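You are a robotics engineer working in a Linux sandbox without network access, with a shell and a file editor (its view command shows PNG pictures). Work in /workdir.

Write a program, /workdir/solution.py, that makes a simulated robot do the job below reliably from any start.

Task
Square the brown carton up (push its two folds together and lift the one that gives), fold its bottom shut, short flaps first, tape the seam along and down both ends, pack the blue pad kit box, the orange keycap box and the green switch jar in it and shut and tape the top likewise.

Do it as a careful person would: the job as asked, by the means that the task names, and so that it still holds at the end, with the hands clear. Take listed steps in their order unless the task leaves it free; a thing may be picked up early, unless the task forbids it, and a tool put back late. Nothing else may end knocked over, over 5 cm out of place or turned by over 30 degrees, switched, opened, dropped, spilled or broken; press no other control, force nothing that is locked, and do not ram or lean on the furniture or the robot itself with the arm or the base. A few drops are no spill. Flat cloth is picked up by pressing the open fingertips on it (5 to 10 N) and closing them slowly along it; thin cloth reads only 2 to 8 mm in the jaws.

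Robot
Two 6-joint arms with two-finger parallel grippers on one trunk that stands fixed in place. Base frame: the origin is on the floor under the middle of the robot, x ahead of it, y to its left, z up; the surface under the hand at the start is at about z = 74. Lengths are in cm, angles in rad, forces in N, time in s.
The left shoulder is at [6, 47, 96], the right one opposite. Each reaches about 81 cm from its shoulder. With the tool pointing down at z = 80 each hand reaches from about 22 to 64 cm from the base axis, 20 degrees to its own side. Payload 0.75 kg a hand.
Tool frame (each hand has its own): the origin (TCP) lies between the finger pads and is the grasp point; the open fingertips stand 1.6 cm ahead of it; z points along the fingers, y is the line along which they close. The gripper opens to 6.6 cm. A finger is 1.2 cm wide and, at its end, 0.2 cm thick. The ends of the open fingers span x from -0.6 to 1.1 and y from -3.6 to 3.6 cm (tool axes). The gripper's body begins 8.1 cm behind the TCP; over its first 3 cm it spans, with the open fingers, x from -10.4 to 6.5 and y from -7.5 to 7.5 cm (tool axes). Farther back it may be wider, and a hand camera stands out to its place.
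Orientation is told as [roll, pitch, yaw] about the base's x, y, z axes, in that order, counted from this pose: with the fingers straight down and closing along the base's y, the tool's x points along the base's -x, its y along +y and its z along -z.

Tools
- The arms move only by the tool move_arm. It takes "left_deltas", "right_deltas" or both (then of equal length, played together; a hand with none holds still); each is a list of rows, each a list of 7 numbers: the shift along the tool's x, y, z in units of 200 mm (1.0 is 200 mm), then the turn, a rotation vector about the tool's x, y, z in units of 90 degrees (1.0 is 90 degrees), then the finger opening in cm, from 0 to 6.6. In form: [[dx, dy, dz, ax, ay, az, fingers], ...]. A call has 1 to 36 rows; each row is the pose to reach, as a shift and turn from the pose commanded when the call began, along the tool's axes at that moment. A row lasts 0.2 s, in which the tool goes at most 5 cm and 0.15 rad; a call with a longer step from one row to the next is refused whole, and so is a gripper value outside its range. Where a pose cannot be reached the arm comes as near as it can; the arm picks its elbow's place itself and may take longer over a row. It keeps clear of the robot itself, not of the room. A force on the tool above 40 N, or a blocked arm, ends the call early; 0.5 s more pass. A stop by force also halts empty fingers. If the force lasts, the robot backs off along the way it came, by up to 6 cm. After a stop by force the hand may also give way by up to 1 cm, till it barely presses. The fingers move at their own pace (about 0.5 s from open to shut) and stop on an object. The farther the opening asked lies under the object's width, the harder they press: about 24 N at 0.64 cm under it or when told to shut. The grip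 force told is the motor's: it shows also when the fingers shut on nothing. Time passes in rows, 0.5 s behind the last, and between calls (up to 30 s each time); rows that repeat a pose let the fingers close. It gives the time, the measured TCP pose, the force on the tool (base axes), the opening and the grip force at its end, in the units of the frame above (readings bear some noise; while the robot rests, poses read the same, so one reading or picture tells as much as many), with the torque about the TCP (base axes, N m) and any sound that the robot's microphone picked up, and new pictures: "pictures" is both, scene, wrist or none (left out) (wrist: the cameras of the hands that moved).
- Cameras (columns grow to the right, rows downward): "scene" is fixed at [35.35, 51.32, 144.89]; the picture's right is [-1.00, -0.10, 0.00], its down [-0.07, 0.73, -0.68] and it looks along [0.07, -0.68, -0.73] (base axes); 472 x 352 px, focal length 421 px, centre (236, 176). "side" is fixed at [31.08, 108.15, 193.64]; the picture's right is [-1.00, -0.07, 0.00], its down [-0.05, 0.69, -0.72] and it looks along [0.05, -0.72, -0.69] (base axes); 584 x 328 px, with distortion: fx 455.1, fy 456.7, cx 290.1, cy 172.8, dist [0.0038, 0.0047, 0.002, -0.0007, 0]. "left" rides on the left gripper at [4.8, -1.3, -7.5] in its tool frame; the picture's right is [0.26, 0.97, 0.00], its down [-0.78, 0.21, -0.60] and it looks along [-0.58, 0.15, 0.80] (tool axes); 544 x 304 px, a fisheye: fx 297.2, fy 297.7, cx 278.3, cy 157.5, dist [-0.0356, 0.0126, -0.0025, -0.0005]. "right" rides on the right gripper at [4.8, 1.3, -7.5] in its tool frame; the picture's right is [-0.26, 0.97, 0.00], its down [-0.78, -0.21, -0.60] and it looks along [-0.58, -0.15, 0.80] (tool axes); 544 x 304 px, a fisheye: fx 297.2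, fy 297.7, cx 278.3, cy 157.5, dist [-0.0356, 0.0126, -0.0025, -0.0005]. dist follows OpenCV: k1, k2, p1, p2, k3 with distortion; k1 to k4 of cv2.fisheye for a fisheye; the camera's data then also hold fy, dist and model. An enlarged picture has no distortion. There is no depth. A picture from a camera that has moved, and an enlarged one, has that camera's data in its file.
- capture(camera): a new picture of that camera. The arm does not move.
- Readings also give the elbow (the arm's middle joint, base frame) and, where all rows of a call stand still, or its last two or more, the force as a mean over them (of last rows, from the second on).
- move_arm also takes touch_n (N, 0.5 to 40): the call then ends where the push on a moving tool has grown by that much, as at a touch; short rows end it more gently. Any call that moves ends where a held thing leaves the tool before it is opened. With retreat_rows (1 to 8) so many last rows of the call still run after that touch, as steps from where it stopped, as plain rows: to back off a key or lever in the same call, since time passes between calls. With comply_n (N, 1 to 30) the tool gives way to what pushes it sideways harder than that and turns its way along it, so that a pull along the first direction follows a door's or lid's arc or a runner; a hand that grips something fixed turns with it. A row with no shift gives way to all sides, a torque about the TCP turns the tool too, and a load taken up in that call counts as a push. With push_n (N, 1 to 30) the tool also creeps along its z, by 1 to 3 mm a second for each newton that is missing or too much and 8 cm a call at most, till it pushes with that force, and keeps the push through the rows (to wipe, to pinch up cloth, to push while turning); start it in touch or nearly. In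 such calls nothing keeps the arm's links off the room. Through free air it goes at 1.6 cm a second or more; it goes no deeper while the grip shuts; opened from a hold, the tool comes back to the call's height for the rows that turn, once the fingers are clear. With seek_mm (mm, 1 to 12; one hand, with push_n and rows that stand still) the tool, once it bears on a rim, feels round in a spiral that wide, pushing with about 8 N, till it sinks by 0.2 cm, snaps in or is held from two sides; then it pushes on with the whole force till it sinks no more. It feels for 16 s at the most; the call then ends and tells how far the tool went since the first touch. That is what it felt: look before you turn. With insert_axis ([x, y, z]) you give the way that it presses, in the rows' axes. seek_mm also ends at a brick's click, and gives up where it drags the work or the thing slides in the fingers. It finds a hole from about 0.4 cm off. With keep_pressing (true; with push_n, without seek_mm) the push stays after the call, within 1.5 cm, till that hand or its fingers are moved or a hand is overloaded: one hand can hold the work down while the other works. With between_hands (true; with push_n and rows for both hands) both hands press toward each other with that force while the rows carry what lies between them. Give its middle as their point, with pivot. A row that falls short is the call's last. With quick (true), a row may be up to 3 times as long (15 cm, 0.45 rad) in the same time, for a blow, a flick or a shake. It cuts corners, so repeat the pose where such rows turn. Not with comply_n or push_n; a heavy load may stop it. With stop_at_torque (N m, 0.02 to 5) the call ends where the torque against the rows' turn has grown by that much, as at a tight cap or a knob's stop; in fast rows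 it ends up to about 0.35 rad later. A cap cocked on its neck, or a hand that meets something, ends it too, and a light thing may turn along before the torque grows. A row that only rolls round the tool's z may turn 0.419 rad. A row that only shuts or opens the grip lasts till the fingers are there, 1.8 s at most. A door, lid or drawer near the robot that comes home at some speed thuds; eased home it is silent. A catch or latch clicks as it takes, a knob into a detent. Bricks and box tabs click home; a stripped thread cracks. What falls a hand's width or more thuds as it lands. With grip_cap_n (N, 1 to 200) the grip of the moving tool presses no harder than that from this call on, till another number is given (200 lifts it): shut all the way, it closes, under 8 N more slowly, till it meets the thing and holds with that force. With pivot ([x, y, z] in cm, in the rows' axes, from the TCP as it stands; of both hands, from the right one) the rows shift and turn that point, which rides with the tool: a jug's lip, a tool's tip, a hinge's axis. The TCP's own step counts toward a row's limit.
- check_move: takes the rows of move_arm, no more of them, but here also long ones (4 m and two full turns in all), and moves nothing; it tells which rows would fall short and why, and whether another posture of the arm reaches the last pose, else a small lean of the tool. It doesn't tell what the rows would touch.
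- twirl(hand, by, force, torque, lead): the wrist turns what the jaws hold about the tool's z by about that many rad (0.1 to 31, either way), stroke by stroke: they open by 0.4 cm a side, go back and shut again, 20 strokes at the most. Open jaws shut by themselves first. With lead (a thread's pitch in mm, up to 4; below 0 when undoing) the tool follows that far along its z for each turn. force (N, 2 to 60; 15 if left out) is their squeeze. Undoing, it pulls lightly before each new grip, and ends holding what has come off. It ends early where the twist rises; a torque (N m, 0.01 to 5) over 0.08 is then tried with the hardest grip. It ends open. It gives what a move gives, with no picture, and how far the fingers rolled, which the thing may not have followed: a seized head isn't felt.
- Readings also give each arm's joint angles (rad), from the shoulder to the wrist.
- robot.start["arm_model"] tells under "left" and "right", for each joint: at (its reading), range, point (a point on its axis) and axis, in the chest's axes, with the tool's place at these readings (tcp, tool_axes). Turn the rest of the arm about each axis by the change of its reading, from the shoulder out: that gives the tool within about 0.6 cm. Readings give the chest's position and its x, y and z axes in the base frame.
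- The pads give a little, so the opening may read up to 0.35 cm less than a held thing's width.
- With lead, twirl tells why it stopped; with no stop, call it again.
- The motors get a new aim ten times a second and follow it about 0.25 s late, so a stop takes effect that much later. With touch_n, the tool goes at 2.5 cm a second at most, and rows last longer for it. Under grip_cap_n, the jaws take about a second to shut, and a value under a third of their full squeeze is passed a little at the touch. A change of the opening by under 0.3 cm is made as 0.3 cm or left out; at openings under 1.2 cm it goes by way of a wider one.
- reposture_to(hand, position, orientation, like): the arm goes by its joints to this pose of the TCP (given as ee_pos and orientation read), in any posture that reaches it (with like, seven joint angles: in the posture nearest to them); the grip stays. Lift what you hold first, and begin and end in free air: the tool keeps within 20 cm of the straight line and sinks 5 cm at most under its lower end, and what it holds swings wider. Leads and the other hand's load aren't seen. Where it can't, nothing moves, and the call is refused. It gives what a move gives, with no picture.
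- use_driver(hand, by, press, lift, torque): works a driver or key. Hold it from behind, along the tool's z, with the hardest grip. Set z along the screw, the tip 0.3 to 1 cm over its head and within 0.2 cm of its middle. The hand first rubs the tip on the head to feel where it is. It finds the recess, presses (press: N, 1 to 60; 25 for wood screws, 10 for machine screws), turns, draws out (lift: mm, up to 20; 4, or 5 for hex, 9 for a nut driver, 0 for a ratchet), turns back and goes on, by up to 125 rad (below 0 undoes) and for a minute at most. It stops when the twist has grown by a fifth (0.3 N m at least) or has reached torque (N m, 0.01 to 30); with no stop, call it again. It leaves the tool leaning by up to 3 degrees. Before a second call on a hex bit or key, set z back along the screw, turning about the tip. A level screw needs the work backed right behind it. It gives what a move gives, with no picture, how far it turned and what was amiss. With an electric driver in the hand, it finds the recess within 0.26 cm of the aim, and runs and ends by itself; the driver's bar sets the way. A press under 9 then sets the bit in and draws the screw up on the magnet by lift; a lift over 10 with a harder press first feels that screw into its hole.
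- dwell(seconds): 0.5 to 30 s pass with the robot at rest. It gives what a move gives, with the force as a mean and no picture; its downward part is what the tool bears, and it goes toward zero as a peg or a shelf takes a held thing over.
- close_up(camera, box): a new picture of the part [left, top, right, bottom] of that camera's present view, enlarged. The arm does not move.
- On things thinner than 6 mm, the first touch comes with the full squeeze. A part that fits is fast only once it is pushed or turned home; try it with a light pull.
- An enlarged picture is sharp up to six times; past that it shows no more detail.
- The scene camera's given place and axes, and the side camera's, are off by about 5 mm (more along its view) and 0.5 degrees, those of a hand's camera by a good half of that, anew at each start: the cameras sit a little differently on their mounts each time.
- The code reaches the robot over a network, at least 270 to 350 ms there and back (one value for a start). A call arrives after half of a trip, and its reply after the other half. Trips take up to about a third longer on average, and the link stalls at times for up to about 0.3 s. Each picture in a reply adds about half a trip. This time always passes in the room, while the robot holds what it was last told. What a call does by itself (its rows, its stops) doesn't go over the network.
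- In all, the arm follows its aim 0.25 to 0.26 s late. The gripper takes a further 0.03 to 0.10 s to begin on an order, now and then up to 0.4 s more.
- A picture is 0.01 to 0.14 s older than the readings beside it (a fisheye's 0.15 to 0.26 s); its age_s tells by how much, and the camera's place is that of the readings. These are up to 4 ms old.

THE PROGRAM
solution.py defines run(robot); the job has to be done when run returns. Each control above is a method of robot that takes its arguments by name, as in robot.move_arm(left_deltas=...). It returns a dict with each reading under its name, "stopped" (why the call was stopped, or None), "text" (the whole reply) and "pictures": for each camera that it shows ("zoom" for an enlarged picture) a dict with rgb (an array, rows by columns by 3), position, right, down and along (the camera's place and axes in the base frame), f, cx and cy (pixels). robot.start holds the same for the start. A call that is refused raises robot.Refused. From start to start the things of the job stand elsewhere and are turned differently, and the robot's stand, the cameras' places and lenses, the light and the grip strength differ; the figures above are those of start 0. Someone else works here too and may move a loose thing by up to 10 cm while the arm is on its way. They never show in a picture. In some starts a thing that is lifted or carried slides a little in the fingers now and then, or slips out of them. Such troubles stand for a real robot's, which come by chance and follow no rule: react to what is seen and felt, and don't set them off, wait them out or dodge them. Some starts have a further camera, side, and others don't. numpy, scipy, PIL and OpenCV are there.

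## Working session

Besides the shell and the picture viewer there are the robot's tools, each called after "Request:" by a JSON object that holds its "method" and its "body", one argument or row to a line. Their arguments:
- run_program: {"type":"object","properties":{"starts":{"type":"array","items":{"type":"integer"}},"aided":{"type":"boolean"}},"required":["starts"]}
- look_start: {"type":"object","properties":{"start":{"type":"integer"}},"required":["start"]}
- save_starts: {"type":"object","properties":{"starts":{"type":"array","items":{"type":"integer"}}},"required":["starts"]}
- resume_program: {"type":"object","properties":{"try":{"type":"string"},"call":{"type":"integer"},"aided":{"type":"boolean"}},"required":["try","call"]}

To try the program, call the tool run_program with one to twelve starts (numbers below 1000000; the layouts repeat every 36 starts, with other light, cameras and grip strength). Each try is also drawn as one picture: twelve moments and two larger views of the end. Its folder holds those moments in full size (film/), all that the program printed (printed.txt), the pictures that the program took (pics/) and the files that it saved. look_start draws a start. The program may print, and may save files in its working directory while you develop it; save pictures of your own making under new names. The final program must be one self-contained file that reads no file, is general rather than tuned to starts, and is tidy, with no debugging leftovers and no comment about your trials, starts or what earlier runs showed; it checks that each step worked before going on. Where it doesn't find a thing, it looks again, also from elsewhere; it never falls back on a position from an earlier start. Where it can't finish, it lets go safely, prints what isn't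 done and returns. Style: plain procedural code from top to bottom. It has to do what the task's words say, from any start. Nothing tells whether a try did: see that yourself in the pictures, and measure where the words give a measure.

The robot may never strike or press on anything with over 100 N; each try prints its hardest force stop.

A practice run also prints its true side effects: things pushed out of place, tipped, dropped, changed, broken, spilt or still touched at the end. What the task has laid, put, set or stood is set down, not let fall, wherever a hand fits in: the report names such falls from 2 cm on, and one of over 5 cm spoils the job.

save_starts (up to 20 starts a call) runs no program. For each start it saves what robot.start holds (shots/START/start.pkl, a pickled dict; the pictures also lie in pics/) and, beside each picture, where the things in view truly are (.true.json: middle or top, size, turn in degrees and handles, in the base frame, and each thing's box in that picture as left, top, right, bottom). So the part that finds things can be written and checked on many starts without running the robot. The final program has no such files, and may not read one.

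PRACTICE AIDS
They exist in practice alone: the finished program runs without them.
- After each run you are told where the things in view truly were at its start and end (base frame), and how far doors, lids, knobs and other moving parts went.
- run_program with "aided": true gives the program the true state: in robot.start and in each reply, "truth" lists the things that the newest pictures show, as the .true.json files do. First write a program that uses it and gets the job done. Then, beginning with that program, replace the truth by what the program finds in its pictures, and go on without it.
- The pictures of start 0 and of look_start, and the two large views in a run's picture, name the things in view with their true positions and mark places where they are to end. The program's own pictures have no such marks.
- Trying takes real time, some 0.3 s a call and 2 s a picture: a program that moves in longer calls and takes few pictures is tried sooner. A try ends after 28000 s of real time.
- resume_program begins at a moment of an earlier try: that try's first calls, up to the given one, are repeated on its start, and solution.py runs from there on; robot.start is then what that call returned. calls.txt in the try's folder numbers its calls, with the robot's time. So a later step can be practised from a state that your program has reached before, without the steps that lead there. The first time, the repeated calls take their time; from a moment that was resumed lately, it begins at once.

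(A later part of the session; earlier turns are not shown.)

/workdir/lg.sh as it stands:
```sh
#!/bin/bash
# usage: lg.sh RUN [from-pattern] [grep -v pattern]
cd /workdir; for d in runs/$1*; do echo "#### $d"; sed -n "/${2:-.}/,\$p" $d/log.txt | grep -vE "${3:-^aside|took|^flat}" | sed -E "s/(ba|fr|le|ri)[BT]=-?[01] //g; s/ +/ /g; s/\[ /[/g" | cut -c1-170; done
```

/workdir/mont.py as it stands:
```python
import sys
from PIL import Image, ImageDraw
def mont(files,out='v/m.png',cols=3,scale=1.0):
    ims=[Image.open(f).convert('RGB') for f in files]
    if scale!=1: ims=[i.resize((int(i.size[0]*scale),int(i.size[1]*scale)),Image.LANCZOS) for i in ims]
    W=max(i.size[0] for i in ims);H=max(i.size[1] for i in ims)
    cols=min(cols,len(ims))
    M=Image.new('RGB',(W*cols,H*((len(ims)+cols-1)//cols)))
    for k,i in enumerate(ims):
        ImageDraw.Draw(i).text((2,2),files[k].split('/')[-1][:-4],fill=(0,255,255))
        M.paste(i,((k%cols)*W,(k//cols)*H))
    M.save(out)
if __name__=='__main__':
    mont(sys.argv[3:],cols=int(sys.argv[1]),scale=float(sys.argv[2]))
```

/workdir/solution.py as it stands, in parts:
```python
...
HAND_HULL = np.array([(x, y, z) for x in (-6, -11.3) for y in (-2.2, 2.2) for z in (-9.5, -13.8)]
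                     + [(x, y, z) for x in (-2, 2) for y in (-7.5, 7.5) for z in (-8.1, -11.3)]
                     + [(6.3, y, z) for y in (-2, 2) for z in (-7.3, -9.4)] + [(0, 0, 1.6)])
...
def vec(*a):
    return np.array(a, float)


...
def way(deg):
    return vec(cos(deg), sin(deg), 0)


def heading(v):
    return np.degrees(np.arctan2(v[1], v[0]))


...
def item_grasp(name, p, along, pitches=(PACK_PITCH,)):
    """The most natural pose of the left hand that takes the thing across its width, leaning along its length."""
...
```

Request:
{"method": "resume_program", "body": {
  "try": "060_start100",
  "call": 226,
  "aided": true
}}

```text
start 100: the program ran to its end; ended at 319 s after 93 calls; force stops 0; side effects: none; picture: runs/063_start100/film.png
truly, at the start (base frame, cm): brown carton middle [46.4, -6.2, 74.2], turned -106.0 degrees; blue pad kit box middle [32.9, 18.1, 75.9], turned 38.0 degrees; brown carton inside top [42.1, -5.0, 81.8], turned -106.0 degrees; orange keycap box middle [46.5, 24.4, 75.3], turned -93.0 degrees; green switch jar middle [55.3, 18.2, 76.2], turned -100.0 degrees; brown carton back bottom flap middle [33.8, -18.3, 75.1], turned to 0.0 degrees (shut 90.0, open 0.0); brown carton front bottom flap middle [37.8, -3.8, 74.2], turned to 0.0 degrees (shut 90.0, open 0.0); brown carton right bottom flap middle [33.2, -21.7, 74.4], turned to -0.0 degrees (shut 90.0, open 0.0); brown carton left bottom flap middle [39.2, -0.6, 74.8], turned to 0.0 degrees (shut 90.0, open 0.0); brown carton back wall middle [42.3, -20.7, 75.1], turned to 178.0 degrees (shut 90.0, open 0.0); brown carton right wall middle [41.4, -24.1, 74.4], turned to 2.0 degrees (shut 90.0, open 0.0); brown carton left wall middle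 [47.3, -2.9, 74.8], turned to 2.0 degrees (shut 90.0, open 0.0); brown carton back top flap middle [50.9, -23.1, 75.1], turned to 0.0 degrees (shut 90.0, open 0.0); green plug middle [43.4, 48.5, 74.5], turned -90.0 degrees; brown carton right top flap middle [49.5, -26.4, 74.4], turned to -0.0 degrees (shut 90.0, open 0.0); brown carton front top flap middle [54.9, -8.7, 74.2], turned to 0.0 degrees (shut 90.0, open 0.0)
truly, at the end (base frame, cm): brown carton middle [40.9, -5.1, 74.2], turned -90.0 degrees; blue pad kit box middle [32.6, 26.3, 75.9], turned 2.0 degrees; brown carton inside top [36.5, -5.1, 81.8], turned -90.0 degrees; orange keycap box middle [48.3, 27.3, 75.3], turned 4.0 degrees; green switch jar middle [55.3, 18.2, 76.2], turned -100.0 degrees; brown carton right bottom flap middle [32.4, -16.0, 81.9], turned to -0.0 degrees (shut 90.0, open 0.0); green cable middle [33.8, 53.5, 74.3]; brown carton right wall middle [40.9, -16.1, 81.9], turned to 91.4 degrees (shut 90.0, open 0.0); red tape gun middle [44.6, -45.6, 76.9], turned 4.0 degrees; green plug middle [43.4, 48.5, 74.5], turned -90.0 degrees; brown carton left bottom flap middle [32.5, 6.3, 81.9], turned to 0.4 degrees (shut 90.0, open 0.0); brown carton back bottom flap middle [32.0, -4.7, 89.5], turned to 0.4 degrees (shut 90.0, open 0.0); brown carton right top flap middle [49.3, -16.2, 81.9], turned to -0.0 degrees (shut 90.0, open 0.0); green plug middle [43.4, 58.5, 74.5], turned -90.0 degrees; brown carton left wall middle [41.0, 6.3, 81.9], turned to 91.4 degrees (shut 90.0, open 0.0); brown carton back wall middle [40.9, -4.7, 89.5], turned to 88.6 degrees (shut 90.0, open 0.0)
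truly, parts that move: brown carton back bottom flap turns from 90 (shut) to 0 (open) degrees: 0 at the start, 0 to 0.4 on the way, 0.4 at the end; brown carton front bottom flap turns from 90 (shut) to 0 (open) degrees: 0 at the start, 0 to 0.2 on the way, 0.2 at the end; brown carton right bottom flap turns from 90 (shut) to 0 (open) degrees: -0 at the start, -0 to 0.1 on the way, -0 at the end; brown carton left bottom flap turns from 90 (shut) to 0 (open) degrees: 0 at the start, 0 to 0.4 on the way, 0.4 at the end; brown carton back wall turns from 90 (shut) to 0 (open) degrees: 178 at the start, 45 to 178 on the way, 88.6 at the end; brown carton right wall turns from 90 (shut) to 0 (open) degrees: 2 at the start, 2 to 135 on the way, 91.4 at the end; brown carton left wall turns from 90 (shut) to 0 (open) degrees: 2 at the start, 2 to 135 on the way, 91.4 at the end; brown carton back top flap turns from 90 (shut) to 0 (open) degrees: 0 at the start, 0 to 0 on the way, 0 at the end
```

```bash
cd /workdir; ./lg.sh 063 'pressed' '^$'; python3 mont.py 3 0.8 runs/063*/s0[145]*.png
```

```text
#### runs/063_start100
 pressed r p=[37.6 -17.1 90.8] err=[0.3 0.1 0.9] F=[-4. -5. 12.] o=1.06 g=1.6
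press 0.7 True
 108 r p=[37.8 -12.4 90.5] err=[0.4 0.5 1.3] F=[-3. -2. 9.] o=1.1 g=3.0
 : t=252 c=[41.1 -1.8 81.6] az=-92 w=[1. -0. -0.] leW=104 
 120 r p=[37.3 -9.2 89.3] err=[-0.2 1. 1.3] F=[-4. -0. 8.] o=1.13 g=2.8
 : t=254 c=[41.1 -0.2 81. ] az=-92 w=[1. -0. -0.] leW=117 
 132 r p=[37.3 -7.4 86.7] err=[-0.2 0.3 0.4] F=[-5. -6. 4.] o=1.01 g=0.6
 : t=257 c=[41. -0.2 79.7] az=-89 w=[1. 0. -0.] leW=135 
 132 r p=[37.3 -7.4 86.7] err=[-0.2 0.3 0.4] F=[-5. -6. 4.] o=1.01 g=0.6
132: t=257 c=[41. -0.2 79.7] az=-89 w=[1. 0. -0.] leW=135 
 120 r p=[37.1 -9.8 88.3] err=[-0.4 0.1 -0.2] F=[6. 7. -1.] o=1.01 g=1.0
 : t=265 c=[40.9 -1.6 80.5] az=-89 w=[1. 0. -0.] leW=125 
 108 r p=[37.2 -12.5 89.8] err=[-0.3 0.3 0. ] F=[6. 7. 1.] o=1.03 g=0.7
 : t=269 c=[40.9 -3. 81.3] az=-89 w=[1. 0. -0.] leW=113 
 96 r p=[37.2 -15.4 90.7] err=[-0.2 0.4 0.2] F=[6. 6. 3.] o=1.03 g=1.2
 : t=272 c=[41. -4.4 81.7] az=-89 w=[1. 0. -0.] leW=101 
 90 r p=[37.2 -17. 90.9] err=[-0.1 0.3 0.4] F=[5. 4. 2.] o=1.03 g=1.5
 : t=276 c=[41. -5.2 81.8] az=-89 w=[1. 0. -0.] leW=95 
free: t=279 c=[40.9 -4.9 81.9] az=-91 w=[1. -0. -0.] leW=91 
(27, 30, 108) l lag [3.7 3.9 10.7 5.5 0.5 2.1] bias [1.7 -10.3 -7.5 -1.6 -4.6 3.8] r lag [4.6 10.8 5.1 3.1 1.8 1.7] bias [1.8 -5.2 -12.5 0.1 -1.4 2. ]
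(36, 10, 92) l lag [2.8 10.6 7.7 4.6 -0.4 -0.6] bias [0.9 -15.1 -9.6 -1.8 -0.9 0.6] r lag [3.3 9.1 8. 4.1 1.4 2.5] bias [2.5 -14.3 -11.6 -2.9 1.1 7.1]
(25, 35, 90) l lag [7.4 5.7 4.9 4. 4.2 5.7] bias [1.6 -4.4 -8.6 -3.9 -0.9 3.1] r lag [8.3 0.3 8.4 1.5 5.6 7.3] bias [1. -7.6 -7.5 3.1 -2.3 -0.1]
(45, 25, 85) l lag [1.6 7.1 5.3 1.3 3.3 -0.7] bias [2.7 -2.7 -8.4 -1. -7.3 2.9] r lag [4.6 3.8 9.3 0.8 -1. 2.3] bias [3.1 -5.8 -10.1 -0.7 1.5 6.3]
```

View /workdir/v/m.png

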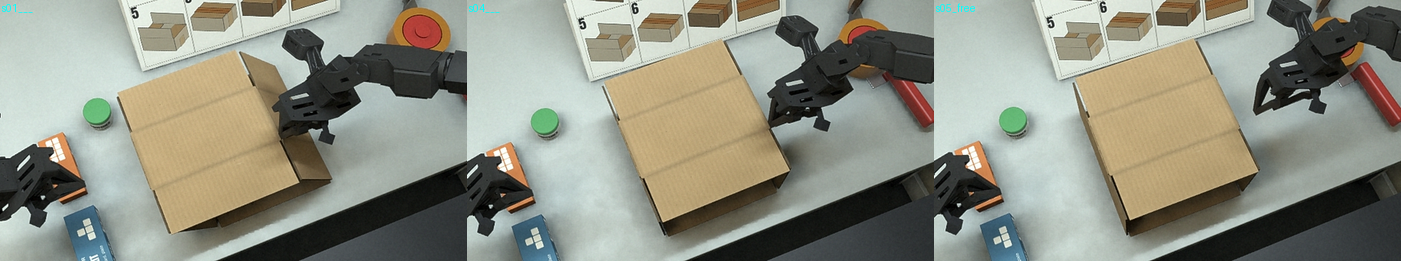

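```bash
cd /workdir; grep -B2 -A3 -m1 "TEXT 99" runs/060_start103/log.txt | cut -c1-200; grep -E "^ *(9[5-9]|10[0-2])\b" runs/060_start103/calls.txt | cut -c1-200; python3 - <<'E'
import sys; sys.path.insert(0,'/workdir')
from solution import *
for n,(p,a) in {'103':((25.6,5.5),62),'110':((27,1.2),-17),'101':((25.8,18),-99)}.items():
    tcp,r=item_grasp('blue pad kit box',vec(*p,74),way(a)); P=tcp+HAND_HULL@r.T
    k=np.argsort(np.maximum(P[:,0]-20.5,P[:,2]-84))[:3]; print(n,tcp,heading(r[:,0]),[(HAND_HULL[i].tolist(),P[i].round(1).tolist()) for i in k])
E
python3 mont.py 1 1.2 shots/31/pics/*scene.png >/dev/null; ls shots/31/pics
```

```text
flat [ 39.8 -22.2  74. ] -85.9958270592906 gun [ 40.6 -58.6  74. ] -21.0 {'blue pad kit box': (array([25.6,  5.5, 74. ]), 62), 'orange keycap box': (array([39.8,  4.9, 74. ]), 64), 'green switch jar':
aside blue pad kit box [25.6  5.5 74. ] -10.0 (np.float64(2.8988817862884355), np.float32(2.0), array([27., 23., 74.]), array([1., 0., 0.]))
  TEXT 99 left hand out of reach, approached as far as the arm can: row 5 (row 5: the arm would meet the robot's body; short by 0.4 cm and 0.0 rad)
  took blue pad kit box l p=[23.1 -0.1 82.6] err=[-1.1  0.2 -2.5] F=[ 1. -1. -5.] o=1.65 g=0.1
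aside orange keycap box [39.8  4.9 74. ] -15.9 (np.float64(2.889861137892618), np.float32(2.0), array([51., 19., 74.]), array([-0.7,  0.7,  0. ]))
  took orange keycap box l p=[39.6  4.6 83.4] err=[-0.   0.1 -0.9] F=[ 0. -0. -4.] o=4.69 g=11.6
95 69.9 s capture
96 70.3 s capture
97 70.8 s capture
98 71.3 s capture
99 73.3 s move_arm
100 79.3 s move_arm
101 81.0 s move_arm
102 85.4 s move_arm
103 [25.   4.4 77.1] 62.0 [([2.0, -7.5, -8.1], [20.3, 11.6, 84.4]), ([-2.0, -7.5, -8.1], [18.5, 8.2, 85.5]), ([2.0, -7.5, -11.3], [20.8, 12.4, 87.5])]
110 [25.8  1.6 77.1] -17.000000000000007 [([-2.0, 7.5, -8.1], [23.9, -5.7, 85.5]), ([-6.0, -2.2, -9.5], [23.4, 4.6, 87.9]), ([-6.0, 2.2, -9.5], [22.2, 0.4, 87.9])]
101 [25.6 16.8 77.1] 81.0 [([2.0, -7.5, -8.1], [18.8, 22.0, 84.4]), ([-2.0, -7.5, -8.1], [18.2, 18.3, 85.5]), ([2.0, -7.5, -11.3], [19.0, 22.9, 87.5])]
000_left.json
000_left.png
000_left.true.json
000_right.json
000_right.png
000_right.true.json
000_scene.json
000_scene.png
000_scene.true.json
000_side.json
000_side.png
000_side.true.json
```

```bash
cd /workdir; python3 - <<'E'
import pickle,glob,numpy as np
np.set_printoptions(precision=1,suppress=True)
for d in sorted(glob.glob('runs/060*')):
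    last={}
    for f in sorted(glob.glob(d+'/data/*.pkl')):
        D=pickle.load(open(f,'rb'))
        for n in ('blue pad kit box','orange keycap box','green switch jar','red tape gun'):
            if n in D['truth']:
                c=np.array(D['truth'][n]['centre'])
                if n in last and np.linalg.norm(c-last[n][0])>0.5 and (n.split()[0] not in last[n][1] or '3.4' not in last[n][1]): print(d[-3:],n[:5],last[n][1],last[n][0],'->',D['name'],c)
                last[n]=c,D['name']
E
grep -hE "took" runs/060*/log.txt | sed -E 's/.*took (\w+).*err=(\[.*\]) F.*o=/\1 \2 /' | tr '\n' ';'
```

```text
103 blue  item_blue_8 [25.6  5.5 75.9] -> item_blue_3.4 [24.4  0.  75.9]
106 blue  item_blue_20 [35.  14.8 75.9] -> item_blue_8 [31.1 11.  75.9]
109 orang item_orange_8 [48.8 17.7 75.3] -> item_orange_3.4 [51.   9.9 75.3]
127 orang tube [56.4 24.9 75.3] -> tube [56.4 25.7 75.3]
127 green tube [57.7 15.4 76.3] -> tube [58.8 17.5 76.3]
127 blue  tube [44.1 24.9 75.9] -> tube [44.4 26.  75.9]
127 orang tube [56.4 25.7 75.3] -> tube [56.  28.9 75.3]
127 green tube [58.8 17.5 76.3] -> tube [61.2 21.9 76.3]
blue [-0.2  0.1 -0.6] 5.38 g=11.6;orange [-0.2 -0.  -0.7] 4.73 g=11.9;blue [-0.1  0.2 -0.5] 5.45 g=9.9;orange [-0.1 -0.1 -0.3] 4.78 g=9.0;blue [ 0.   0.3 -0.8] 5.32 g=9.6;orange [-0.1  0.1 -1.1] 4.68 g=10.0;green [-0.1  0.  -1.3] 4.88 g=9.8;blue [-1.1  0.2 -2.5] 1.65 g=0.1;orange [-0.   0.1 -0.9] 4.69 g=11.6;green [-0.2  0.2 -1.3] 4.87 g=12.2;blue [-0.3  0.2 -1.2] 0.0 g=0.9;blue [-0.4  0.1 -0.7] 5.35 g=12.4;orange [-0.1  0.2 -0.6] 4.68 g=12.7;blue [ 0.   0.3 -1.4] 5.38 g=9.9;orange [ 0.   0.1 -0.8] 4.72 g=10.0;green [-0.1  0.2 -1.3] 4.81 g=9.8;blue [-0.2  0.2 -0.8] 5.34 g=10.0;orange [ 0.1  0.1 -0.7] 4.69 g=9.9;green [-0.1  0.3 -1.5] 4.88 g=10.2;blue [-0.1  0.4 -0.6] 5.35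 g=11.5;orange [-0.2  0.  -1. ] 4.69 g=9.4;green [-0.2 -0.  -0.8] 4.87 g=11.2;blue [-0.3  0.2 -1. ] 5.35 g=10.0;orange [-0.3  0.1 -0.8] 4.7 g=10.1;green [-0.2  0.1 -1.2] 4.72 g=9.7;blue [-0.3  0.2 -1.1] 5.33 g=11.3;orange [-0.5  0.  -1.2] 2.52 g=11.8;green [-0.   0.4 -1. ] 4.87 g=10.6;orange [-0.3  0.1 -0.8] 2.5 g=10.5;blue [-0.1  0.1 -1.2] 5.33 g=11.2;orange [-0.2  0.  -0.8] 4.71 g=10.7;green [ 0.   0.3 -1. ] 4.86 g=11.1;blue [-0.1  0.2 -1.1] 5.43 g=9.7;orange [-0.2 -0.  -1.1] 4.75 g=9.9;green [-0.2  0.2 -1.3] 4.86 g=9.5;
```

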